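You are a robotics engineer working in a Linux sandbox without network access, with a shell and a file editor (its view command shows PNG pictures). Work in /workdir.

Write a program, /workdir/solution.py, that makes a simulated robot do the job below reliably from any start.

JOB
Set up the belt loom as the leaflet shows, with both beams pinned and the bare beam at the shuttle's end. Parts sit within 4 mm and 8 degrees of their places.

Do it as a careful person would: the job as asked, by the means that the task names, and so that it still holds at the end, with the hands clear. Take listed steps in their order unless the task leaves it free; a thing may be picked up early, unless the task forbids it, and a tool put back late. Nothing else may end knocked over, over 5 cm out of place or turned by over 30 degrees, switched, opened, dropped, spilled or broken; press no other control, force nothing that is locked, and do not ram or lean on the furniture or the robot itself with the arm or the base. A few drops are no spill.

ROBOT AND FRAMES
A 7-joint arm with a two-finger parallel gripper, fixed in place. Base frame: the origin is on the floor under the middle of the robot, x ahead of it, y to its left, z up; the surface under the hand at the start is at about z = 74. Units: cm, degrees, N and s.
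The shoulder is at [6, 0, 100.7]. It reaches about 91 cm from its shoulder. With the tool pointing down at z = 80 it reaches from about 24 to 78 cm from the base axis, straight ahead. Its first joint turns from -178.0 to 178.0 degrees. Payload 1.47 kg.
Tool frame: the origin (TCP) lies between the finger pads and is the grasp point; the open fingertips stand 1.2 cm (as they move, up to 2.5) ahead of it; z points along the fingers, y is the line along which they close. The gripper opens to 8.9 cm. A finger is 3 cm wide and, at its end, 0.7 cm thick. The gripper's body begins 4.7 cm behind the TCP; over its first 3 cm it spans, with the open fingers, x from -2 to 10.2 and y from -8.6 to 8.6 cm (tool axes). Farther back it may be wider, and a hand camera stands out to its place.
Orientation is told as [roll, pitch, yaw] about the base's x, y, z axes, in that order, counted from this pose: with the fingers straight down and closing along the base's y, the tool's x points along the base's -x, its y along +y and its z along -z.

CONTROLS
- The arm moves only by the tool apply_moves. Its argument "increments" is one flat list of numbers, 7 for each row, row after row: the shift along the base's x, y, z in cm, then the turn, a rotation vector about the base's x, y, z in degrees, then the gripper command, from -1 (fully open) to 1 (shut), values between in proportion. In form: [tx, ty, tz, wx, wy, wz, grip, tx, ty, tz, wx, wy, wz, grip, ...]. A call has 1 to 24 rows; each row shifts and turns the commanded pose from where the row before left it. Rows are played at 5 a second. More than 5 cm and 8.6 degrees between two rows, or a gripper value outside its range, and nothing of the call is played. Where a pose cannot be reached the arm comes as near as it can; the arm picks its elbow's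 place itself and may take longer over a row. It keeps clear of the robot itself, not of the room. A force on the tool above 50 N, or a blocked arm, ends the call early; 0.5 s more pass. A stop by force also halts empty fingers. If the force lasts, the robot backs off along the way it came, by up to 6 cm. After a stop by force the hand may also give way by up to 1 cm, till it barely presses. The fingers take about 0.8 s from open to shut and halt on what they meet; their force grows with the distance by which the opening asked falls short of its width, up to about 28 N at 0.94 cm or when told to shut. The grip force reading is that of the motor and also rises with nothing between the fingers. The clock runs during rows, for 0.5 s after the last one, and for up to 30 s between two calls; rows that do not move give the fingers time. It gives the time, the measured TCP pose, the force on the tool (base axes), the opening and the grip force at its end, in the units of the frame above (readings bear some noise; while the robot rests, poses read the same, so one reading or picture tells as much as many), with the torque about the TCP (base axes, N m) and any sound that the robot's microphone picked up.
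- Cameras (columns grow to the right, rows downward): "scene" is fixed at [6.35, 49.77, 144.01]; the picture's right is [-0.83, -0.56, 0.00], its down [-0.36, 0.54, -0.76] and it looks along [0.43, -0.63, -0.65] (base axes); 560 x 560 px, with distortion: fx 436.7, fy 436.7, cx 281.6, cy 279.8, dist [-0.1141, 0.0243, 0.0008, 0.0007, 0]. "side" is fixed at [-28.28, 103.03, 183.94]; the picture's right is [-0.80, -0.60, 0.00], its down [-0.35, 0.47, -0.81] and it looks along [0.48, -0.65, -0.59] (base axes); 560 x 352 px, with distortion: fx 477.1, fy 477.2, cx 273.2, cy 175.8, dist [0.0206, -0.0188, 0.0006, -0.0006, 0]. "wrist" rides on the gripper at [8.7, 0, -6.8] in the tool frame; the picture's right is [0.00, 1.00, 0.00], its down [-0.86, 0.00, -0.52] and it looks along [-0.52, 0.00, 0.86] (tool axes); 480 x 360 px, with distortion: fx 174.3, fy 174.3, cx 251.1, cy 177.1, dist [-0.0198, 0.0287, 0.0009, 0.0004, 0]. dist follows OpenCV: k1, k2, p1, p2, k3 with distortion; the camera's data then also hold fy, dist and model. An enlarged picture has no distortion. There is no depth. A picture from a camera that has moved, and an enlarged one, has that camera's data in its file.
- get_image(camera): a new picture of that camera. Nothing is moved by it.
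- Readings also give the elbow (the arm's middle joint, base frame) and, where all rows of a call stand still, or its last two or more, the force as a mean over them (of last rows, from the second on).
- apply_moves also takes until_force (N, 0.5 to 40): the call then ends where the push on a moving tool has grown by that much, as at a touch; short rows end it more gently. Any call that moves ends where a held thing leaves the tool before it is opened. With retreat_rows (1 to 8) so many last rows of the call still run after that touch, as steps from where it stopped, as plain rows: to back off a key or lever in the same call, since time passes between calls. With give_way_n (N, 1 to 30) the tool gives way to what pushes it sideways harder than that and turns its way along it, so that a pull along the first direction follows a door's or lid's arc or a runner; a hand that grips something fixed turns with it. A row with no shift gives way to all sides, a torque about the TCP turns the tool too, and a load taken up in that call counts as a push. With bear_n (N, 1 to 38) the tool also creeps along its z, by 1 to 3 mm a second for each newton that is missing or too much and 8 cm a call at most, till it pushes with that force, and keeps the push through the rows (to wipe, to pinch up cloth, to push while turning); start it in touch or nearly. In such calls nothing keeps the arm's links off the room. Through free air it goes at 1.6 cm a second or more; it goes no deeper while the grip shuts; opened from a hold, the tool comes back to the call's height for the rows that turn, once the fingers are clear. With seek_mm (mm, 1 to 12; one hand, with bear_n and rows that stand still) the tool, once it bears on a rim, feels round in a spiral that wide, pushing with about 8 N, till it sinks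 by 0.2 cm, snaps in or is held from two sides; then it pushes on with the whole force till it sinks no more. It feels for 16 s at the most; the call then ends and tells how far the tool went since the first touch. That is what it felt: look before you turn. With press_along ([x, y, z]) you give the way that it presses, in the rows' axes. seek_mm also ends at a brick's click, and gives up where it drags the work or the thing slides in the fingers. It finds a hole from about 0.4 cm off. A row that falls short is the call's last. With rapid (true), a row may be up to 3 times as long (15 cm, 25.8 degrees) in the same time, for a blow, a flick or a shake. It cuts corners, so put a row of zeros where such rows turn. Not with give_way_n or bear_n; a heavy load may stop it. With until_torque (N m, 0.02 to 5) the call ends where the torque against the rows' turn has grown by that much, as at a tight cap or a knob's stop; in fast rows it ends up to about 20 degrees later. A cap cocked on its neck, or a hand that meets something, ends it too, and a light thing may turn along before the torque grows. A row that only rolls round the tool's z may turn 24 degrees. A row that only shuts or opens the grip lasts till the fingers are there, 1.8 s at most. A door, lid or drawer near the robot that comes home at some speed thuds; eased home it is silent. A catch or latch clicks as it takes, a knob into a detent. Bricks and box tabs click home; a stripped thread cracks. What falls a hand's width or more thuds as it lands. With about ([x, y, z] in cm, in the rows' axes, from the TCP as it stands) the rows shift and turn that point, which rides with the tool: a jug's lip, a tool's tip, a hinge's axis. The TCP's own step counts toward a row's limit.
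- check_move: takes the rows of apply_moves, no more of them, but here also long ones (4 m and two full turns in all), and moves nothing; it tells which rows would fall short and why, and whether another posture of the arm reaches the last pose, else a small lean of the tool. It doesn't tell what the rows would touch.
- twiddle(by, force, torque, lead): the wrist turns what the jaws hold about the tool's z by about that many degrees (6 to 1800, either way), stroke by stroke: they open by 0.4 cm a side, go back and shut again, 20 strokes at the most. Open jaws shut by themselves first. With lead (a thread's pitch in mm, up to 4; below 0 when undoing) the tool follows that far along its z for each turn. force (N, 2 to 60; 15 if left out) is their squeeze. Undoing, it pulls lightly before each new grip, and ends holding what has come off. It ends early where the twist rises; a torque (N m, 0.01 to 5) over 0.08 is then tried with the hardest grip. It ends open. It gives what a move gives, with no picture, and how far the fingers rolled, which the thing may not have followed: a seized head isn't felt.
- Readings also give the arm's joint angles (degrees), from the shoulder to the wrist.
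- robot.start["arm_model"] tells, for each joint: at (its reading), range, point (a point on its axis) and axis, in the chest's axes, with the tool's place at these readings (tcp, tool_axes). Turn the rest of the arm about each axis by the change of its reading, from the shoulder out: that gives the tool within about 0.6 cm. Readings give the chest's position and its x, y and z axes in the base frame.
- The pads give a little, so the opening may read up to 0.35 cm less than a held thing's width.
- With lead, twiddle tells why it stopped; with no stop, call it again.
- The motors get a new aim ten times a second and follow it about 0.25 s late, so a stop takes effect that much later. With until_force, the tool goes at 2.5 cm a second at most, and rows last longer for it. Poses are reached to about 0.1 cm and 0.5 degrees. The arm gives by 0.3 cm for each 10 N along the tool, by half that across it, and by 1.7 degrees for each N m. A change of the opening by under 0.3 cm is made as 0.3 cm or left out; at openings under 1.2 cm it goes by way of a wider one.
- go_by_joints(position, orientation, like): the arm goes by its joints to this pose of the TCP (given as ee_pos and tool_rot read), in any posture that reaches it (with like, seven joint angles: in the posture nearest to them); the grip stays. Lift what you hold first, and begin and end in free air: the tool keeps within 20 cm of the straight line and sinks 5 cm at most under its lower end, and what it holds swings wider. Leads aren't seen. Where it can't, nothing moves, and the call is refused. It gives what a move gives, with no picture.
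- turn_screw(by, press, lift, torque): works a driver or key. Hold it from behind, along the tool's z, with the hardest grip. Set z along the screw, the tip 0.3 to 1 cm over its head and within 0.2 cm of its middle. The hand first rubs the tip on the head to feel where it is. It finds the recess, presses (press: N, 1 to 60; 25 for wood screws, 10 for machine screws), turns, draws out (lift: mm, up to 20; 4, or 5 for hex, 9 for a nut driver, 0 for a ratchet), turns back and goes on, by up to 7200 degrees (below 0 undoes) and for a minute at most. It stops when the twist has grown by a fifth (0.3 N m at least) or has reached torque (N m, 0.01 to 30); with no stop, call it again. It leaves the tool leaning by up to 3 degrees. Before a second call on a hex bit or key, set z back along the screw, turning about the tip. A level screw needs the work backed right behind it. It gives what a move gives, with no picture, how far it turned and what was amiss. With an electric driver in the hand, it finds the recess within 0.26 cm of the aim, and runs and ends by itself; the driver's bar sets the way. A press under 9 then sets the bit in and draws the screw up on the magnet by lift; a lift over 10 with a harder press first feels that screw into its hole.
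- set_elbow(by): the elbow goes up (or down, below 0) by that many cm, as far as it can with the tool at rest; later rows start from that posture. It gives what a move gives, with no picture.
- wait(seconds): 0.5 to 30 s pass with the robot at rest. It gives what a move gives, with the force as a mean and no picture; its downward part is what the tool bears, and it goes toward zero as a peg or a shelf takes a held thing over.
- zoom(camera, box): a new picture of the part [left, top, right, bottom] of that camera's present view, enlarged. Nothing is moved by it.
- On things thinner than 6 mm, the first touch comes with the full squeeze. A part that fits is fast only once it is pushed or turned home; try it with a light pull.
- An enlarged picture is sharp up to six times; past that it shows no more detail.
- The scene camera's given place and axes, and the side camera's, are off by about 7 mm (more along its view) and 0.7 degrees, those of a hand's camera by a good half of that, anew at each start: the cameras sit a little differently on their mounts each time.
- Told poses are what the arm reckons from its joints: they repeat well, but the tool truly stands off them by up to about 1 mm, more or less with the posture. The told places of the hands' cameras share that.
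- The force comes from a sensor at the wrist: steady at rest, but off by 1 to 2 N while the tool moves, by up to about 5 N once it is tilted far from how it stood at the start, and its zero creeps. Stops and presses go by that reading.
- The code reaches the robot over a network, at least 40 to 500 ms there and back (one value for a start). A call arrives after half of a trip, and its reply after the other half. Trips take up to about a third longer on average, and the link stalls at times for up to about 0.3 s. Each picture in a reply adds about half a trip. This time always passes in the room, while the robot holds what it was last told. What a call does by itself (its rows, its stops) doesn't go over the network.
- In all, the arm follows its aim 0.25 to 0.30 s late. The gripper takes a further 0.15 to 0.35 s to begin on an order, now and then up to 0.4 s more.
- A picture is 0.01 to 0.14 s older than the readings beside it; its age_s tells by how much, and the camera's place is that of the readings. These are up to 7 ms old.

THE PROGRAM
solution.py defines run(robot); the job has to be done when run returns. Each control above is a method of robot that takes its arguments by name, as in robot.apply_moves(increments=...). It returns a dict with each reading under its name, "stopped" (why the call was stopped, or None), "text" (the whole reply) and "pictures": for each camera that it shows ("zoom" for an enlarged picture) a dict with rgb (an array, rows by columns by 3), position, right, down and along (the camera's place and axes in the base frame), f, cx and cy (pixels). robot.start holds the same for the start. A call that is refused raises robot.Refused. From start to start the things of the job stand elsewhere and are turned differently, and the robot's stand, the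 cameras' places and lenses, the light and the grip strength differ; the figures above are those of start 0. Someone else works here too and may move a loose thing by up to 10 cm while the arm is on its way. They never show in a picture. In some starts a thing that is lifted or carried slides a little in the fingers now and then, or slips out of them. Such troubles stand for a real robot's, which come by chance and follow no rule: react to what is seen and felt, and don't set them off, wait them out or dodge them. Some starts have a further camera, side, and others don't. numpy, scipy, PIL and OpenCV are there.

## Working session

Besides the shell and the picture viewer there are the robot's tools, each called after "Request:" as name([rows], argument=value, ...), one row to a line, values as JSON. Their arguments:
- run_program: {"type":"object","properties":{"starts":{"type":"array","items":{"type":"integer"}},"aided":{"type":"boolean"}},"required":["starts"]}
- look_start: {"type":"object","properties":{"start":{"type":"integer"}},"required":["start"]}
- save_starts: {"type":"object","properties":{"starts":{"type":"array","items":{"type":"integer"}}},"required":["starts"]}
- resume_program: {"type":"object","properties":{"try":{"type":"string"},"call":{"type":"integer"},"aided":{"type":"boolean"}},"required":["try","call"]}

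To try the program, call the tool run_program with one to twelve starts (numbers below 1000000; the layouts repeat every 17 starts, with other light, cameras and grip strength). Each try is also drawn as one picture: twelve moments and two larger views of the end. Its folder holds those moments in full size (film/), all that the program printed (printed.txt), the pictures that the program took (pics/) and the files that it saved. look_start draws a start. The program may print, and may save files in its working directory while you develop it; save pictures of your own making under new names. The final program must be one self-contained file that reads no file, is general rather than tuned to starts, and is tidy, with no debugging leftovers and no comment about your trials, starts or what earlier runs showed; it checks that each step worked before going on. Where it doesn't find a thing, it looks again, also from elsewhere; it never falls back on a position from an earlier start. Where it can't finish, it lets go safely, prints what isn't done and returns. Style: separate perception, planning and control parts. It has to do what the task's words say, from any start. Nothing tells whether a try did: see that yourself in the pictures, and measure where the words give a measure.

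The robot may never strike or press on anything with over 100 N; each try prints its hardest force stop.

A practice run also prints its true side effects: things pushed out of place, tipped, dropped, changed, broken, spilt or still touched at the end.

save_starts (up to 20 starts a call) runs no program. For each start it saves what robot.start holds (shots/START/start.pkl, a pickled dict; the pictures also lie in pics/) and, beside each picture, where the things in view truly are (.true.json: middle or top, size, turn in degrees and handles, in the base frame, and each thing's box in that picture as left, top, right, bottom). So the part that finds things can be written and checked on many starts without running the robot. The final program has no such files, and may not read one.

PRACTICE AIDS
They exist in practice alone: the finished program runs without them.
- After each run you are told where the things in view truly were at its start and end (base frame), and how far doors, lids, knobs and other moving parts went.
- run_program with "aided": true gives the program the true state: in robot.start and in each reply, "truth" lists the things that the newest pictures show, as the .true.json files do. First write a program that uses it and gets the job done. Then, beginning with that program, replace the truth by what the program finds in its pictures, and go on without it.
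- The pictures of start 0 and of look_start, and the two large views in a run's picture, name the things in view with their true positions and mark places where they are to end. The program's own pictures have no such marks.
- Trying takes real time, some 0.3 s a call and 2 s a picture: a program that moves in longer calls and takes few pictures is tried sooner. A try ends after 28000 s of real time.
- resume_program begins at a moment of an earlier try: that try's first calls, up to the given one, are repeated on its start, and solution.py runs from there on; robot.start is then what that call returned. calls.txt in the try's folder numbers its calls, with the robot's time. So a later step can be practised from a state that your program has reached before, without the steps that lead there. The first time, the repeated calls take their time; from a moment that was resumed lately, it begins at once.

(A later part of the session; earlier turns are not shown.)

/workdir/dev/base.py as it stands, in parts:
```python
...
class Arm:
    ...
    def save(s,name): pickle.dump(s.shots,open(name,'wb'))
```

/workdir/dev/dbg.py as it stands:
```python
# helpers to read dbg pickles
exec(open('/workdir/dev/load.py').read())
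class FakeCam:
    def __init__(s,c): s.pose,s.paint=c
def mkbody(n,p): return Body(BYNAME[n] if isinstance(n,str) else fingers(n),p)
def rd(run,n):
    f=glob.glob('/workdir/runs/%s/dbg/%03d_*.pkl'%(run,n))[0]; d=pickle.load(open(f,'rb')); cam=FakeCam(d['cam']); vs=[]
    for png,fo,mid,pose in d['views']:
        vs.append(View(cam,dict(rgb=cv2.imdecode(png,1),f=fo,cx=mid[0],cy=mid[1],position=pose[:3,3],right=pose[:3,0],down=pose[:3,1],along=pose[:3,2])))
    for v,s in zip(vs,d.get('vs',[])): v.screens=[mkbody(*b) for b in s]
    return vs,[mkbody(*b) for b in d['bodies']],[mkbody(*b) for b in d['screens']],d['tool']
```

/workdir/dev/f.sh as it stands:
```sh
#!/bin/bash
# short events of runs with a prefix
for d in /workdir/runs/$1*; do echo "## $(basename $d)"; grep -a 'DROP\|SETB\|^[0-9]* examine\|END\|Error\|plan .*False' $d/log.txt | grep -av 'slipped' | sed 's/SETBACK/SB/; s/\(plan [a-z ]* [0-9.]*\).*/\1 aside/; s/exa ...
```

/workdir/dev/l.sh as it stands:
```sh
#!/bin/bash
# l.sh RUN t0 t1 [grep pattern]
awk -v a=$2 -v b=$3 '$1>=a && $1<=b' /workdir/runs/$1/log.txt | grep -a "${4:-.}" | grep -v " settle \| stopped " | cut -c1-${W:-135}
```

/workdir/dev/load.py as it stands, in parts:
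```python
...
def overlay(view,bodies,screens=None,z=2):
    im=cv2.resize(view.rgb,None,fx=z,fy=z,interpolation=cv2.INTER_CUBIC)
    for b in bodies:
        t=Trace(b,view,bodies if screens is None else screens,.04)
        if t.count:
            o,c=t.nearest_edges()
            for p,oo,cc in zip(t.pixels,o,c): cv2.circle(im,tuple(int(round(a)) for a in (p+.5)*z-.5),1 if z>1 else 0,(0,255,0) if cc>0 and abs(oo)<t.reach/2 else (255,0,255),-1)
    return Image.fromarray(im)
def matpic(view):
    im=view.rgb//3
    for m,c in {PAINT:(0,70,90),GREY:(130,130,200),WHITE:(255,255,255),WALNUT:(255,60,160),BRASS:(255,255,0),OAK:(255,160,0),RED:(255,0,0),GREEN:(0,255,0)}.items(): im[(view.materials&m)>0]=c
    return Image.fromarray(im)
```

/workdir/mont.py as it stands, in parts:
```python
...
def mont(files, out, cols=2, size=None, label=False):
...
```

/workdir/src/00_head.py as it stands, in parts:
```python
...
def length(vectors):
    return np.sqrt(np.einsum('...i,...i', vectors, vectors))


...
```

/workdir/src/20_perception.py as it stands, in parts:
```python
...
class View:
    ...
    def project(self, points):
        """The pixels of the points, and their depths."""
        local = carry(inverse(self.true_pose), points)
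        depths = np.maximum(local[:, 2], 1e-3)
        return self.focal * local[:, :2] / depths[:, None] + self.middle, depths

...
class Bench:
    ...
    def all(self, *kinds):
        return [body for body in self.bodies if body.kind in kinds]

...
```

Request:
run_program(starts=[60,61,65,71,72,74], aided=true)

```text
start 60: the program ran to its end; ended at 2893 s after 1417 calls; force stops 0; side effects: none; picture: runs/033_start60/film.png
truly, at the start (base frame, cm): loom base middle [45.4, -10.6, 75.3], turned 160.0 degrees; short post middle [67.5, 25.5, 77.8], turned 132.0 degrees; short post middle [48.8, 35.1, 77.8], turned -150.0 degrees; short post middle [62.7, 31.9, 75.1], turned -16.0 degrees; short post middle [67.4, 12.2, 77.8], turned -125.0 degrees; tall post middle [58.1, 17.1, 80.8], turned -82.0 degrees; tall post middle [58.9, 11.2, 80.8], turned -82.0 degrees; red warp beam middle [41.2, -29.6, 75.2], turned 86.0 degrees; bare beam middle [48.1, -37.2, 75.2], turned -92.0 degrees; heddle rod middle [50.5, -47.4, 77.9], turned -58.0 degrees; brass pin middle [50.0, -52.4, 78.9], turned -58.0 degrees; brass pin middle [55.1, -49.2, 78.9], turned -58.0 degrees; weaving shuttle middle [38.7, 19.8, 75.2], turned 48.0 degrees
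truly, at the end (base frame, cm): loom base middle [44.8, -10.5, 75.3], turned 159.0 degrees; short post middle [34.0, -1.2, 78.8], turned -21.0 degrees; short post middle [59.1, -10.8, 78.8], turned 160.0 degrees; short post middle [30.5, -10.2, 78.8], turned -21.0 degrees; short post middle [55.7, -19.8, 78.8], turned 158.0 degrees; tall post middle [48.9, -6.9, 80.8], turned 158.0 degrees; tall post middle [45.4, -15.9, 80.8], turned -21.0 degrees; red warp beam middle [57.5, -15.3, 81.0], turned 159.0 degrees; bare beam middle [32.3, -5.5, 81.0], turned -21.0 degrees; heddle rod middle [49.9, -9.3, 83.9], turned 102.0 degrees; brass pin middle [35.0, 1.7, 79.7], turned 168.0 degrees; brass pin middle [60.3, -8.0, 79.7], turned -136.0 degrees; weaving shuttle middle [39.8, -8.6, 77.2], turned 159.0 degrees
The loom is not finished, as no way was found to fit the heddle rod. Not seen in place: 1 x heddle rod

start 61: the program ran to its end; ended at 1482 s after 927 calls; force stops 0; side effects: none; picture: runs/033_start61/film.png
truly, at the start (base frame, cm): loom base middle [41.8, 3.9, 75.3], turned -157.0 degrees; short post middle [47.0, 44.6, 75.2], turned 89.0 degrees; short post middle [59.2, 31.9, 77.8], turned -111.0 degrees; short post middle [60.5, 22.9, 77.8], turned 121.0 degrees; short post middle [70.8, 34.2, 77.8], turned -88.0 degrees; tall post middle [52.1, 30.3, 80.8], turned -85.0 degrees; tall post middle [52.6, 24.3, 80.8], turned -85.0 degrees; red warp beam middle [37.0, -20.4, 75.2], turned -110.0 degrees; bare beam middle [48.0, -27.5, 75.2], turned -90.0 degrees; heddle rod middle [42.5, -37.7, 77.9], turned -123.0 degrees; brass pin middle [37.8, -39.5, 78.9], turned -123.0 degrees; brass pin middle [42.8, -42.7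, 78.9], turned -123.0 degrees; weaving shuttle middle [31.3, 27.4, 75.2], turned 21.0 degrees; pin rack middle [41.6, -39.0, 75.8], turned -123.0 degrees; leaflet middle [76.6, -7.6, 87.3], turned -88.0 degrees
truly, at the end (base frame, cm): loom base middle [41.8, 3.9, 75.3], turned -157.0 degrees; short post middle [31.2, -5.7, 78.8], turned -158.0 degrees; short post middle [52.4, 13.6, 78.8], turned -158.0 degrees; short post middle [56.1, 4.7, 78.8], turned 24.0 degrees; short post middle [27.5, 3.1, 78.8], turned -157.0 degrees; tall post middle [46.0, 0.5, 80.8], turned -157.0 degrees; tall post middle [42.2, 9.3, 80.8], turned -158.0 degrees; red warp beam middle [54.3, 9.1, 81.0], turned 23.0 degrees; bare beam middle [29.4, -1.4, 81.0], turned 23.0 degrees; heddle rod middle [44.1, 4.8, 84.8], turned 23.0 degrees; brass pin middle [26.4, 5.8, 79.7], turned -157.0 degrees; brass pin middle [51.3, 16.3, 79.7], turned -98.0 degrees; weaving shuttle middle [36.8, 1.8, 77.2], turned -157.0 degrees; leaflet middle [76.6, -7.6, 87.3], turned -88.0 degrees; post rack middle [49.1, 30.0, 75.3], turned -85.0 degrees; pin rack middle [41.6, -39.0, 75.8], turned -123.0 degrees

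start 65: the program ran to its end; ended at 2038 s after 1080 calls; force stops 0; side effects: none; picture: runs/033_start65/film.png
truly, at the start (base frame, cm): loom base middle [46.7, -1.3, 75.3], turned -173.0 degrees; short post middle [54.1, 50.9, 77.8], turned -77.0 degrees; short post middle [31.4, 19.8, 77.8], turned -159.0 degrees; short post middle [45.6, 17.3, 75.2], turned 26.0 degrees; short post middle [34.6, 34.6, 77.8], turned -13.0 degrees; tall post middle [60.8, 24.7, 80.8], turned -87.0 degrees; tall post middle [61.0, 18.7, 80.8], turned -87.0 degrees; red warp beam middle [46.8, -17.6, 75.2], turned -94.0 degrees; bare beam middle [46.6, -23.3, 75.2], turned -86.0 degrees; heddle rod middle [49.2, -33.8, 77.9], turned -122.0 degrees; brass pin middle [44.5, -35.6, 78.9], turned -122.0 degrees; brass pin middle [49.7, -38.8, 78.9], turned -122.0 degrees; weaving shuttle middle [42.2, 21.7, 75.2], turned -87.0 degrees; post rack middle [57.8, 24.6, 75.3], turned -87.0 degrees; leaflet middle [78.1, 0.1, 87.3], turned -87.0 degrees
truly, at the end (base frame, cm): loom base middle [46.7, -1.3, 75.3], turned -173.0 degrees; short post middle [32.7, 1.9, 78.8], turned -173.0 degrees; short post middle [59.6, 5.0, 78.8], turned -173.0 degrees; short post middle [33.8, -7.7, 78.8], turned -172.0 degrees; short post middle [60.7, -4.6, 78.8], turned 7.0 degrees; tall post middle [49.8, -5.8, 80.8], turned -173.0 degrees; tall post middle [48.6, 3.7, 80.8], turned 8.0 degrees; red warp beam middle [60.2, 0.2, 81.0], turned -173.0 degrees; bare beam middle [33.2, -2.9, 81.0], turned -173.0 degrees; heddle rod middle [49.2, -33.8, 77.9], turned -122.0 degrees; brass pin middle [35.3, 2.7, 77.2], turned 163.0 degrees; brass pin middle [59.3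, 8.0, 79.7], turned -67.0 degrees; weaving shuttle middle [41.3, -2.0, 77.2], turned 7.0 degrees; post rack middle [57.7, 24.6, 75.3], turned -87.0 degrees; leaflet middle [78.1, 0.1, 87.3], turned -87.0 degrees; pin rack middle [48.4, -35.1, 75.8], turned -122.0 degrees
The loom is not finished, as the fingers did not get the pin. Not seen in place: 1 x pin, 1 x heddle rod

start 71: the program ran to its end; ended at 1163 s after 708 calls; force stops 0; side effects: none; picture: runs/033_start71/film.png
truly, at the start (base frame, cm): loom base middle [48.5, 3.0, 75.3], turned 11.0 degrees; short post middle [66.8, 26.1, 77.8], turned -36.0 degrees; short post middle [43.4, 19.1, 77.8], turned 66.0 degrees; short post middle [65.2, 18.8, 77.8], turned 15.0 degrees; short post middle [68.3, 43.3, 77.8], turned 37.0 degrees; tall post middle [59.1, 31.1, 80.8], turned -93.0 degrees; tall post middle [58.8, 25.1, 80.8], turned -93.0 degrees; red warp beam middle [55.5, -12.8, 75.2], turned -90.0 degrees; bare beam middle [60.4, -17.6, 75.2], turned -90.0 degrees; heddle rod middle [67.7, -32.0, 77.9], turned -107.0 degrees; brass pin middle [63.6, -34.9, 78.9], turned -107.0 degrees; brass pin middle [69.4, -36.7, 78.9], turned -107.0 degrees; weaving shuttle middle [40.0, 41.1, 75.2], turned 116.0 degrees; post rack middle [56.1, 31.2, 75.3], turned -93.0 degrees; leaflet middle [83.8, 7.0, 87.3], turned -93.0 degrees
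truly, at the end (base frame, cm): loom base middle [48.4, 3.3, 75.3], turned 11.0 degrees; short post middle [62.5, 1.1, 78.8], turned -169.0 degrees; short post middle [34.3, 5.5, 78.8], turned -169.0 degrees; short post middle [36.1, -3.9, 78.8], turned 11.0 degrees; short post middle [60.8, 10.6, 78.8], turned 10.0 degrees; tall post middle [45.1, 7.5, 80.8], turned -169.0 degrees; tall post middle [46.8, -1.8, 80.8], turned 11.0 degrees; red warp beam middle [35.2, 0.8, 81.0], turned -169.0 degrees; bare beam middle [61.7, 5.7, 81.0], turned -170.0 degrees; heddle rod middle [46.0, 2.8, 84.8], turned -169.0 degrees; brass pin middle [36.7, -6.8, 79.7], turned -57.0 degrees; brass pin middle [63.1, -2.0, 79.7], turned 177.0 degrees; weaving shuttle middle [53.8, 4.2, 77.2], turned -169.0 degrees; leaflet middle [83.8, 7.0, 87.3], turned -93.0 degrees; pin rack middle [67.2, -33.4, 75.8], turned -107.0 degrees; post rack middle [56.1, 31.2, 75.3], turned -93.0 degrees

start 72: the program ran to its end; ended at 1965 s after 1011 calls; force stops 0; side effects: none; picture: runs/033_start72/film.png
truly, at the start (base frame, cm): loom base middle [48.4, 5.2, 75.3], turned -5.0 degrees; short post middle [61.1, 47.6, 77.8], turned -160.0 degrees; short post middle [42.2, 39.5, 77.8], turned 6.0 degrees; short post middle [46.8, 44.6, 77.8], turned 84.0 degrees; short post middle [63.4, 43.2, 77.8], turned -178.0 degrees; tall post middle [56.6, 29.8, 80.8], turned -99.0 degrees; tall post middle [55.7, 23.8, 80.8], turned -99.0 degrees; red warp beam middle [60.0, -8.8, 75.2], turned -89.0 degrees; bare beam middle [51.3, -14.1, 75.2], turned -90.0 degrees; heddle rod middle [63.0, -29.5, 77.9], turned -96.0 degrees; brass pin middle [59.6, -33.1, 78.9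], turned -96.0 degrees; brass pin middle [65.5, -33.8, 78.9], turned -96.0 degrees; weaving shuttle middle [39.4, 27.7, 75.2], turned 150.0 degrees; pin rack middle [62.8, -31.0, 75.8], turned -96.0 degrees
truly, at the end (base frame, cm): loom base middle [48.1, 5.1, 75.3], turned -4.0 degrees; short post middle [61.2, -0.7, 78.8], turned 176.0 degrees; short post middle [34.4, 1.2, 78.8], turned 176.0 degrees; short post middle [35.0, 10.8, 78.8], turned 176.0 degrees; short post middle [62.0, 8.9, 78.8], turned -4.0 degrees; tall post middle [45.3, 0.5, 80.8], turned 176.0 degrees; tall post middle [46.0, 10.0, 80.8], turned -4.0 degrees; red warp beam middle [34.7, 6.0, 81.0], turned -4.0 degrees; bare beam middle [61.6, 4.1, 81.0], turned 176.0 degrees; heddle rod middle [45.7, 5.2, 84.8], turned 176.0 degrees; brass pin middle [34.3, -1.8, 79.7], turned 42.0 degrees; brass pin middle [61.0, -3.7, 79.7], turned -13.0 degrees; weaving shuttle middle [53.6, 4.7, 77.2], turned 176.0 degrees; pin rack middle [62.8, -31.0, 75.8], turned -96.0 degrees; post rack middle [53.6, 30.2, 75.3], turned -99.0 degrees; leaflet middle [89.4, 1.6, 87.3], turned -90.0 degrees

start 74: the program ran to its end; ended at 1403 s after 692 calls; force stops 0; side effects: none; picture: runs/033_start74/film.png
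truly, at the start (base frame, cm): loom base middle [50.6, 6.7, 75.3], turned -91.0 degrees; short post middle [69.4, 35.9, 77.8], turned -82.0 degrees; short post middle [63.9, 13.2, 77.8], turned 150.0 degrees; short post middle [41.3, 33.3, 77.8], turned 51.0 degrees; short post middle [34.5, 15.1, 77.8], turned 139.0 degrees; tall post middle [55.0, 34.0, 80.8], turned -90.0 degrees; tall post middle [55.0, 28.0, 80.8], turned -90.0 degrees; red warp beam middle [53.1, -14.3, 75.2], turned -83.0 degrees; bare beam middle [48.0, -20.9, 75.2], turned -88.0 degrees; heddle rod middle [44.7, -29.1, 77.9], turned -83.0 degrees; brass pin middle [42.2, -33.4, 78.9], turned -83.0 degrees; brass pin middle [48.1, -32.7, 78.9], turned -83.0 degrees; weaving shuttle middle [29.0, 28.1, 75.2], turned -124.0 degrees; leaflet middle [77.1, 9.4, 87.3], turned -89.0 degrees; post rack middle [52.0, 34.0, 75.3], turned -90.0 degrees
truly, at the end (base frame, cm): loom base middle [50.6, 6.7, 75.3], turned -91.0 degrees; short post middle [55.7, 20.1, 78.8], turned -92.0 degrees; short post middle [46.0, 20.3, 78.8], turned -91.0 degrees; short post middle [45.5, -6.7, 78.8], turned -91.0 degrees; short post middle [55.0, -6.9, 78.8], turned 89.0 degrees; tall post middle [45.9, 9.3, 80.8], turned 89.0 degrees; tall post middle [55.5, 9.1, 80.8], turned -91.0 degrees; red warp beam middle [52.0, 24.4, 76.8], turned 92.0 degrees; bare beam middle [48.0, -20.9, 75.2], turned -88.0 degrees; heddle rod middle [44.7, -29.1, 77.9], turned -83.0 degrees; brass pin middle [42.2, -33.4, 78.9], turned -83.0 degrees; brass pin middle [48.1, -32.7, 78.9], turned -83.0 degrees; weaving shuttle middle [50.5, 1.3, 77.2], turned 89.0 degrees; post rack middle [52.0, 34.0, 75.3], turned -90.0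 degrees
The loom is not finished, as no way was found to fit the red warp beam. Not seen in place: 1 x red warp beam, 1 x bare beam, 2 x pin, 1 x heddle rod
```

```bash
cd /workdir; dev/f.sh 033 16
```

```text
## 033_start60
81 ex red warp beam  0.50 [41.16 -29.58 75.24|0.1 -0.1 85.6] 0.64 0.69
99 ex shuttle  0.48 [38.72 19.78 75.23|0.1 0.4 -132.1] 0.53 0.57
119 ex pin  0.44 [55.23 -49.11 78.95|1.9 0.0 -41.4] 0.54 0.61
151 DROP shuttle 0.88
206 ex pin  0.43 [55.19 -49.22 78.97|0.9 -0.0 -150.4] 0.43 0.50
238 ex pin  0.34 [55.19 -49.13 78.96|1.4 -0.0 -32.6] 0.51 0.58
238 ==== plan shuttle 59.54 aside
276 SB the shuttle is not where it was seen
331 ex shuttle  0.65 [43.69 -6.24 77.80|-0.1 -0.3 -2.7] 0.59 0.63
348 ex red warp beam  0.48 [41.18 -29.59 75.25|-0.1 0.1 -94.4] 0.63 0.69
527 ex red warp beam  0.48 [41.18 -29.57 75.22|-0.0 -0.1 85.6] 0.66 0.71
643 ==== plan short post 1.51 aside
665 SB the short post is not where it was seen
724 ex red warp beam  0.50 [41.18 -29.57 75.22|-0.0 0.2 -94.3] 0.66 0.71
724 ==== plan short post 3.62 aside
819 ex red warp beam  0.48 [41.18 -29.59 75.25|-0.0 0.2 -94.3] 0.68 0.73
## 033_start61
79 DROP shuttle 1.06
106 ==== plan shuttle 58.99 aside
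159 SB something on the table has been moved
203 ==== plan shuttle 59.08 aside
260 SB the shuttle cannot be made out between the fingers
302 ex pin  0.32 [42.71 -42.82 78.96|0.4 -0.0 -155.4] 0.41 0.47
328 ex pin  0.35 [51.00 31.84 78.04|12.5 0.1 146.9] 0.20 0.28
372 ex pin  0.42 [42.72 -42.82 79.00|0.5 0.0 -161.6] 0.39 0.47
399 ex pin  0.30 [52.73 26.16 82.92|13.2 0.0 64.9] 0.19 0.27
444 ex pin  0.25 [49.28 -27.53 74.84|91.0 0.2 -89.9] 0.68 0.86
444 ==== plan shuttle 11.11 aside
449 ==== plan shuttle 5.92 aside
617 DROP short post 0.06
643 ==== plan short post 5.50 aside
766 ==== plan short post 8.96 aside
1007 DROP bare beam -0.04
## 033_start65
78 ex shuttle  0.55 [42.16 21.70 75.27|-0.1 -0.1 93.2] 0.69 0.77
89 ex short post  0.50 [43.25 16.59 77.77|-0.1 -0.1 34.4] 0.00 0.22
114 ex short post  0.36 [73.03 -57.26 84.27|-127.1 0.6 -103.1] 0.29 0.38
140 ex short post  0.58 [71.28 -56.81 84.91|-0.3 3.2 164.7] 0.29 0.35
156 ex short post  0.46 [71.68 -56.67 84.02|-0.3 -1.7 -39.3] 0.21 0.29
201 ex short post  0.56 [31.35 19.77 77.87|-0.5 -0.2 21.1] 0.70 0.77
218 DROP shuttle -0.18
407 ==== plan short post 5.50 aside
501 DROP tall post -0.19
632 DROP red warp beam 0.51
658 ==== plan red warp beam 8.41 aside
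690 ==== plan red warp beam 9.43 aside
977 DROP pin 0.90
1003 SB no way was found to fit the pin
1056 SB no way was found to fit the pin
1109 ==== plan pin 84.75 aside
## 033_start71
83 ex short post  0.56 [68.31 43.48 77.86|-0.3 -0.0 -143.4] 0.60 0.67
99 ex shuttle  0.50 [39.95 41.20 75.24|-0.1 0.2 115.6] 0.69 0.76
122 DROP shuttle 0.98
153 ==== plan shuttle 59.08 aside
190 SB the shuttle is not where it was seen
235 ex shuttle  0.65 [48.15 2.75 78.01|7.0 89.6 16.8] 0.75 0.78
235 ==== plan shuttle 18.49 aside
533 DROP tall post 0.76
826 DROP pin 1.03
872 ex pin  0.34 [57.94 4.11 77.27|86.7 0.0 -159.9] 0.69 0.75
872 ==== plan pin 46.77 aside
904 SB the fingers did not get the pin
950 ex pin  0.48 [58.50 4.30 77.28|86.5 -0.0 -162.8] 0.70 0.76
950 ==== plan pin 43.50 aside
1072 DROP heddle rod 0.58
1163 END real 1246 cpu 244
## 033_start72
79 ex short post  0.57 [63.44 43.26 77.93|0.2 -0.1 -178.3] 0.55 0.60
100 ex shuttle  0.55 [39.46 27.76 75.22|0.2 -0.0 -29.8] 0.71 0.77
111 ex short post  0.51 [37.27 26.97 75.23|125.2 90.0 44.3] 0.00 0.18
132 ex short post  0.48 [55.41 31.66 80.40|-0.0 0.2 48.3] 0.18 0.28
161 ex short post  0.36 [30.62 70.39 78.24|20.4 -18.7 90.3] 0.17 0.21
189 ex short post  0.56 [34.64 1.61 78.78|0.0 0.0 -4.8] 0.00 0.00
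200 ex short post  0.49 [78.63 -45.60 87.28|-92.4 0.4 21.6] 0.12 0.21
212 ex short post  0.30 [55.81 72.12 80.32|125.9 -67.8 -128.0] 0.26 0.28
275 ex short post  0.47 [42.18 39.55 77.91|0.0 -0.2 -174.8] 0.62 0.66
301 DROP shuttle 0.70
351 ex short post  0.50 [42.22 39.54 77.90|0.2 -0.3 4.6] 0.59 0.63
351 ==== plan shuttle 59.15 aside
386 SB the shuttle is not where it was seen
434 ex shuttle  0.61 [52.09 12.85 78.01|-33.8 89.5 -22.3] 0.68 0.71
445 ex short post  0.51 [50.75 17.18 75.09|90.0 0.0 17.0] 0.09 0.21
470 ex short post  0.50 [55.47 25.46 80.44|-0.0 -0.1 116.5] 0.00 0.33
## 033_start74
74 ex shuttle  0.54 [29.04 28.02 75.21|0.2 -4.5 -124.1] 0.59 0.63
104 DROP shuttle 0.92
438 DROP red warp beam 1.07
464 SB no way was found to fit the red warp beam
518 SB no way was found to fit the red warp beam
571 SB no way was found to fit the red warp beam
624 SB no way was found to fit the red warp beam
678 SB no way was found to fit the red warp beam
730 SB no way was found to fit the red warp beam
784 SB no way was found to fit the red warp beam
837 SB no way was found to fit the red warp beam
891 SB no way was found to fit the red warp beam
946 SB no way was found to fit the red warp beam
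1001 SB no way was found to fit the red warp beam
1054 SB no way was found to fit the red warp beam
1107 SB no way was found to fit the red warp beam
```

```bash
cd /workdir && for s in 60 65 74; do ls runs/033_start$s/dbg | grep survey | tail -1; done; W=150 dev/l.sh 033_start74 438 470 'truth\|found'; W=150 dev/l.sh 033_start60 1500 2200 'truth hed\|found hed\|DROP\|SETB\|plan hed\|^[0-9]* examine hed' | head -20;  W=150 dev/l.sh 033_start65 970 1400 'truth \|DROP\|SETB\|plan \|^[0-9]* examine\|shut\|at pick' | head -24
```

```text
150_survey.pkl
117_survey.pkl
061_survey.pkl
446 truth red warp beam (52.00 24.40 76.80) 92.00 121
464 found red warp beam [52.02 24.40 75.30|97.6 89.1 7.0] 0.58
464 SETBACK no way was found to fit the red warp beam
1641 SETBACK the pin is not where it was seen
1713 SETBACK the pin is not where it was seen
1865 ==== plan heddle rod 0.01 [50.61 -47.39 80.37|-179.9 -1.4 -149.3] [47.20 -11.35 86.75|-180.0 0.0 69.2] 2.00 2.00 True
1893 DROP heddle rod 0.94
1896 SETBACK the heddle rod slipped out of the fingers
1902 truth heddle rod (49.90 -9.30 83.90) 102.00 90
1925 found heddle rod [47.15 -11.36 84.75|0.1 0.0 159.1] 0.39
1925 found heddle rod [30.05 -5.23 77.27|0.2 -0.0 158.4] 0.35
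1925 found heddle rod [37.75 -4.54 77.30|-0.5 0.0 24.6] 0.00
1925 found heddle rod [44.72 -5.86 77.17|0.0 0.0 63.1] 0.00
1948 examine heddle rod [47.15 -11.36 84.75|0.1 0.0 159.1] 0.39 [49.93 -8.93 84.64|86.6 0.0 -179.1] 0.41 0.47
1972 examine heddle rod [30.05 -5.23 77.27|0.2 -0.0 158.4] 0.35 [29.16 -9.61 79.33|44.8 -0.0 -42.3] 0.27 0.30
2003 examine heddle rod [71.00 -58.96 88.57|-3.8 0.0 17.8] 0.55 [47.23 -11.41 84.76|-0.1 0.0 159.1] 0.00 0.00
2014 examine heddle rod [30.81 52.20 81.86|-60.5 0.0 103.0] 0.31 [31.00 53.71 81.59|-54.8 -0.0 86.1] 0.09 0.12
2027 examine heddle rod [26.89 43.10 78.59|9.5 0.0 -174.4] 0.27 [23.87 51.45 83.30|-26.0 0.0 87.5] 0.18 0.22
2062 found heddle rod [30.24 -5.21 77.28|-0.0 0.0 -18.9] 0.41
2062 found heddle rod [44.70 -5.97 77.16|-0.0 0.0 55.8] 0.24
2062 found heddle rod [47.51 -11.47 84.73|-0.4 0.0 163.0] 0.00
2062 found heddle rod [37.71 -3.75 77.26|-0.7 0.0 26.7] 0.00
2080 examine heddle rod [30.24 -5.21 77.28|-0.0 0.0 -18.9] 0.41 [32.92 -2.30 77.30|0.0 0.0 -16.6] 0.19 0.28
970 at pick (0.03 0.01 -0.13) (0.20 -0.10 0.30)
971 shut 1.60 (0.30 0.10 0.40)
977 DROP pin 0.90
979 SETBACK the pin slipped out of the fingers
985 truth brass pin (35.20 2.70 77.20) 162.00 87
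1003 kept ((loom  0.62) (leafl 0.60) (post  0.83) (pin r 0.67) (heddl 0.75) (shutt 0.66) (short 0.62) (short 0.62) (short 0.64) (short 0.64) (tall  0.
1003 SETBACK no way was found to fit the pin
1056 kept ((loom  0.63) (leafl 0.60) (post  0.81) (pin r 0.69) (heddl 0.76) (shutt 0.61) (short 0.66) (short 0.62) (short 0.64) (short 0.62) (tall  0.
1056 SETBACK no way was found to fit the pin
1109 kept ((loom  0.65) (leafl 0.76) (post  0.81) (pin r 0.69) (heddl 0.76) (shutt 0.66) (short 0.60) (short 0.65) (short 0.64) (short 0.67) (tall  0.
1109 ==== plan pin 84.75 [36.90 4.89 79.72|165.0 -2.7 -112.8] [36.62 34.38 77.09|180.0 -3.5 -45.0] 0.80 2.00 False
1153 at pick (0.02 0.05 0.02) (0.10 0.10 0.60)
1154 shut 0.00 (0.80 0.00 1.80)
1155 SETBACK the fingers did not get the pin
1181 kept ((loom  0.66) (leafl 0.82) (post  0.85) (pin r 0.68) (heddl 0.78) (shutt 0.66) (short 0.62) (short 0.64) (short 0.63) (short 0.68) (tall  0.
1181 SETBACK no way was found to fit the pin
1233 kept ((loom  0.62) (leafl 0.78) (post  0.80) (pin r 0.66) (heddl 0.74) (shutt 0.62) (short 0.65) (short 0.63) (short 0.64) (short 0.64) (tall  0.
1233 SETBACK no way was found to fit the pin
1289 kept ((loom  0.65) (leafl 0.81) (post  0.78) (pin r 0.68) (heddl 0.74) (shutt 0.63) (short 0.59) (short 0.65) (short 0.65) (short 0.67) (tall  0.
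1289 SETBACK no way was found to fit the pin
1343 kept ((loom  0.65) (leafl 0.83) (post  0.84) (pin r 0.68) (heddl 0.77) (shutt 0.67) (short 0.63) (short 0.65) (short 0.64) (short 0.68) (tall  0.
1343 ==== plan pin 85.55 [36.82 4.90 79.69|165.0 -2.7 -112.0] [35.62 35.38 77.09|180.0 -3.5 -45.0] 0.80 2.00 False
1384 at pick (-0.02 0.09 -0.01) (0.50 0.00 0.70)
1385 shut 0.00 (1.10 0.70 2.70)
```

```bash
cd /workdir && cat > dev/c.py <<'EOF'
# c.py RUN n x,y,z r [RUN n x,y,z r ...]: crops round a point in the best K views, O=1 overlay, M=1 materials
exec(open('/workdir/dev/dbg.py').read())
a=sys.argv[1:]; ims=[]; K=int(os.environ.get('K',4)); S=int(os.environ.get('S',260))
for run,n,p,r in zip(a[::4],a[1::4],a[2::4],a[3::4]):
    vs,bs,sc,tool=rd(run,int(n)); p=np.array([eval(p)],float); c=[]
    for v in vs:
        px,d=v.project(p)
        if np.all(px>20) and np.all(px<v.size-20): c.append((d[0],px[0],v))
    c=sorted(c,key=lambda e:length(e[2].pose[:3,3]-p[0]))[:K]
    for d,px,v in c:
        h=float(r)*v.focal/d; z=2 if os.environ.get('O') else 1
        im=overlay(v,bs,sc or None,2) if z==2 else matpic(v) if os.environ.get('M') else Image.fromarray(v.rgb)
        ims.append(im.crop(tuple(int(q*z) for q in (*(px-h),*(px+h)))).resize((S,S),Image.LANCZOS))
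    ims+=[Image.new('RGB',(S,S))]*(K-len(c))
mont(ims,'/tmp/a.png',K,0)
EOF
python3 dev/c.py 033_start60 150 49.9,-9.3,83.9 12 033_start65 117 35.2,2.7,77.2 9 033_start74 61 52,24.4,76.8 13
```

```text
(no output)
```

View /tmp/a.png

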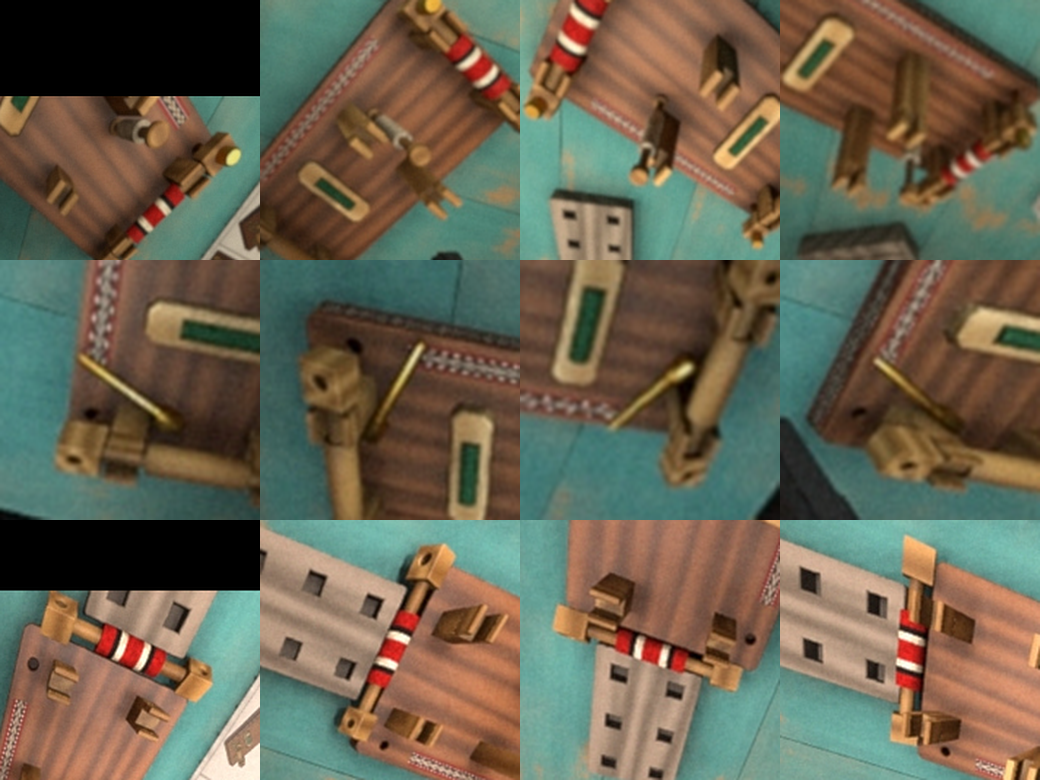

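```bash
cd /workdir && grep -a "show.*examine" runs/033_start61/log.txt | head -6 | tr '\n' ' '; grep -a "show.*\(examine\|survey\)" runs/033_start72/log.txt | head -9| tr '\n' ' '; a=$(grep -a "^302 show.*examine" runs/033_start61/log.txt | awk '{print $3}'); b=$(grep -a "^444 show.*examine" runs/033_start61/log.txt | awk '{print $3}'); c=$(grep -a "show.*survey" runs/033_start72/log.txt | head -1| awk '{print $3}'); O=1 K=3 S=330 python3 dev/c.py 033_start61 $a 42.7,-42.8,80.5 5 033_start61 $b 49.3,-27.5,74.8 7; cp /tmp/a.png /tmp/b.png; K=3 S=165 python3 dev/c.py 033_start72 $c 42.2,39.5,77.8 8; cp /tmp/a.png /tmp/c.png;  M=1 K=3 S=165 python3 dev/c.py 033_start72 $c 42.2,39.5,77.8 8; python3 -c "
from PIL import Image
a,b,c=[Image.open('/tmp/%s.png'%n) for n in 'abc']; o=Image.new('RGB',(990,825)); o.paste(b,(0,0)); o.paste(c,(0,660)); o.paste(a,(495,660)); o.save('/tmp/a.png')"; W=140 dev/l.sh 033_start72 0 75 'spot short'
```

```text
302 show 12 examine 328 show 13 examine 372 show 15 examine 399 show 16 examine 444 show 18 examine 1199 show 90 examine 79 show 1 examine 100 show 2 examine 111 show 3 examine 132 show 4 examine 161 show 5 examine 189 show 6 examine 200 show 7 examine 212 show 8 examine 212 show 9 survey 38 spot short post 0.75 6 [61.17 47.69 77.82|-0.3 0.1 -161.3] 0.63
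38 spot short post 0.70 6 [56.19 27.37 80.42|-0.0 -0.1 -106.3] 0.48
38 spot short post 0.67 8 [39.12 26.76 75.18|-154.8 89.2 88.6] 0.51
38 spot short post 0.63 6 [46.82 44.68 77.83|0.7 -0.1 87.4] 0.59
38 spot short post 0.61 6 [63.44 43.28 77.83|0.1 -0.6 -2.3] 0.57
38 spot short post 0.50 6 [56.73 31.52 80.40|-0.2 -0.1 93.6] 0.32
38 spot short post 0.47 4 [31.09 70.51 77.77|-0.1 0.3 22.6] 0.36
```

View /tmp/a.png

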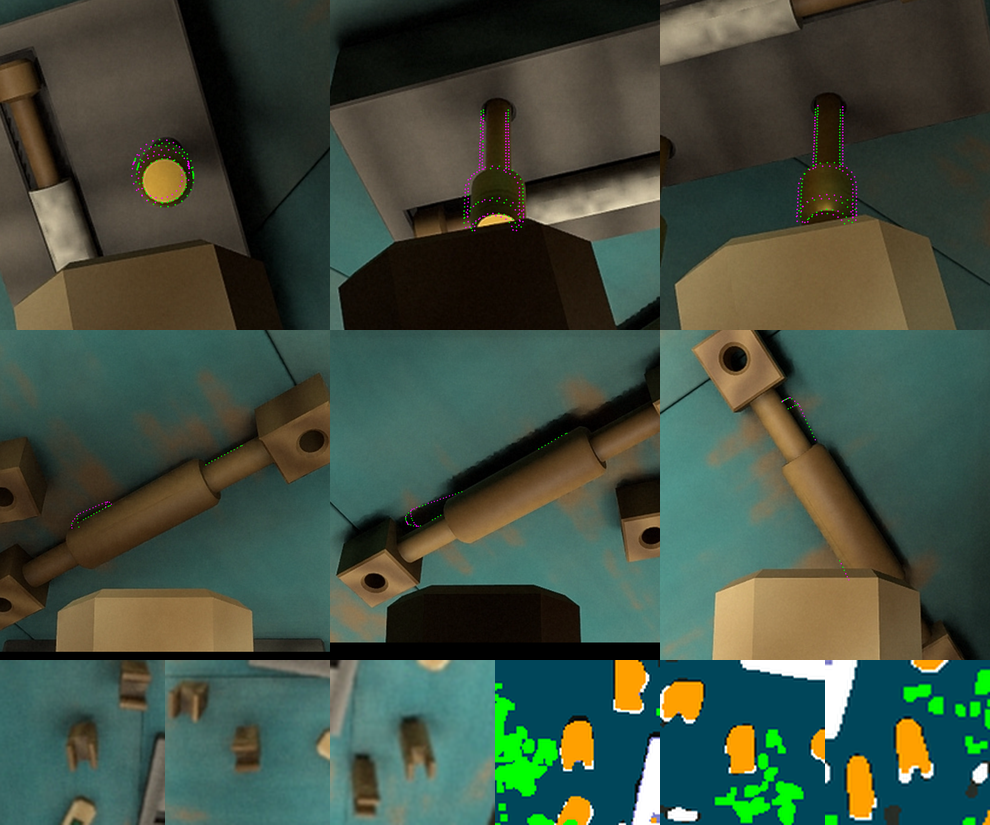

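```bash
cd /workdir && for s in 60 61 71 72; do echo "# $s"; grep -a -B3 "SETBACK.*\(not where\|out of\|does not\|stopped\|did not\|no longer\)" runs/033_start$s/log.txt | grep -a "inspect\|SETB\|shut" | sed 's/(.*)//' | cut -c1-110 | paste -sd' ' | sed 's/\(SETBACK[a-z ]*\)/\1\n/g'; done; for s in 60 61 65 71 72 74; do grep -a "^[0-9]* inspect pin" runs/033_start$s/log.txt | awk '{printf "%s/%s ",$(NF-1),$NF}'; echo; done
```

```text
# 60
145 shut 2.81  151 DROP shuttle 0.88 154 SETBACK the shuttle slipped out of the fingers 
276 guess shuttle [43.72 -6.57 77.63|179.5 29.0 177.3] 0.30 276 inspect shuttle [43.72 -6.57 77.63|179.5 29.0 177.3]  0.30 0.36 276 show 10 inspect 276 SETBACK the shuttle is not where it was seen 
465 shut 2.50  471 SETBACK the short post slipped out of the fingers 
546 shut 2.54  552 SETBACK the short post slipped out of the fingers 
665 inspect short post [62.64 32.00 75.17|89.8 1.6 165.0]  0.01 0.09 665 show 37 inspect 665 SETBACK the short post is not where it was seen 
758 shut 2.50  766 SETBACK the short post slipped out of the fingers 
1144 shut 2.22  1148 SETBACK the red warp beam slipped out of the fingers 
1279 shut 2.07  1285 SETBACK the bare beam slipped out of the fingers 
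1398 shut 1.60  1404 SETBACK the pin slipped out of the fingers 
1477 shut 1.60  1478 SETBACK the pin slipped out of the fingers 
1641 inspect pin [53.95 -48.81 78.33|86.6 0.0 115.0]  0.38 0.44 1641 show 102 inspect 1641 SETBACK the pin is not where it was seen 
1713 inspect pin [53.94 -48.81 78.33|86.5 -0.0 115.0]  0.38 0.44 1713 show 105 inspect 1713 SETBACK the pin is not where it was seen 
1884 shut 1.48  1896 SETBACK the heddle rod slipped out of the fingers

# 61
72 shut 2.80  79 DROP shuttle 1.06 81 SETBACK the shuttle slipped out of the fingers 
177 SETBACK the shuttle slipped out of the fingers 
612 shut 2.48  620 SETBACK the short post slipped out of the fingers 
688 shut 2.20  693 SETBACK the short post slipped out of the fingers 
1006 shut 2.08  1010 SETBACK the bare beam slipped out of the fingers 
1145 shut 1.56  1155 SETBACK the pin slipped out of the fingers 
1274 shut 0.76  1276 SETBACK the pin slipped out of the fingers 
1344 inspect pin [34.14 46.90 74.63|86.6 0.0 -85.0]  0.35 0.41 1344 show 106 inspect 1344 SETBACK the pin is not where it was put

# 71
116 shut 2.79  122 DROP shuttle 0.98 126 SETBACK the shuttle slipped out of the fingers 
190 guess shuttle [47.67 2.63 77.62|-179.8 27.9 10.0] 0.23 190 inspect shuttle [47.67 2.63 77.62|-179.8 27.9 10.0]  0.23 0.28 190 show 7 inspect 190 SETBACK the shuttle is not where it was seen 
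526 shut 2.48  536 SETBACK the tall post slipped out of the fingers 
818 shut 1.56  829 SETBACK the pin slipped out of the fingers 
902 shut 0.00  904 SETBACK the fingers did not get the pin 
1066 shut 1.44  1076 SETBACK the heddle rod slipped out of the fingers

# 72
295 shut 2.81  301 DROP shuttle 0.70 304 SETBACK the shuttle slipped out of the fingers 
386 guess shuttle [51.54 12.77 77.66|-179.6 28.5 11.8] 0.28 386 inspect shuttle [51.54 12.77 77.66|-179.6 28.5 11.8]  0.28 0.34 386 show 16 inspect 386 SETBACK the shuttle is not where it was seen 
812 inspect short post [52.25 11.58 77.80|-1.8 89.2 99.5]  0.36 0.41 812 show 34 inspect 812 SETBACK the short post is not where it was seen 
1148 shut 2.47  1159 SETBACK the short post slipped out of the fingers 
1486 shut 2.09  1495 SETBACK the bare beam slipped out of the fingers 
1873 shut 1.44  1878 SETBACK the heddle rod slipped out of the fingers

0.54/0.66 0.62/0.81 0.61/0.67 0.63/0.74 0.54/0.62 0.58/0.69 0.62/0.67 0.38/0.44 0.38/0.44 0.52/0.64 0.47/0.61 0.66/0.71 0.62/0.65 0.64/0.68 0.76/0.79 
0.63/0.77 0.63/0.77 0.65/0.77 0.71/0.84 0.71/0.72 0.62/0.74 0.69/0.83 0.72/0.81 0.74/0.82 0.35/0.41 0.51/0.57 0.75/0.85 0.76/0.83 0.70/0.77 0.75/0.80 
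0.67/0.76 0.72/0.80 0.61/0.62 0.67/0.79 0.71/0.87 0.66/0.73 0.71/0.75 0.65/0.71 0.74/0.81 0.67/0.72 0.73/0.78 0.75/0.78 0.81/0.82 0.64/0.70 0.78/0.84 0.72/0.74 0.74/0.76 
0.66/0.76 0.64/0.74 0.68/0.71 0.61/0.75 0.70/0.81 0.51/0.58 0.62/0.66 0.68/0.74 0.70/0.78 0.53/0.60 0.57/0.70 0.46/0.68 0.58/0.68 0.66/0.72 0.75/0.78 
0.68/0.79 0.73/0.81 0.76/0.78 0.64/0.77 0.66/0.80 0.74/0.74 0.74/0.79 0.73/0.80 
```

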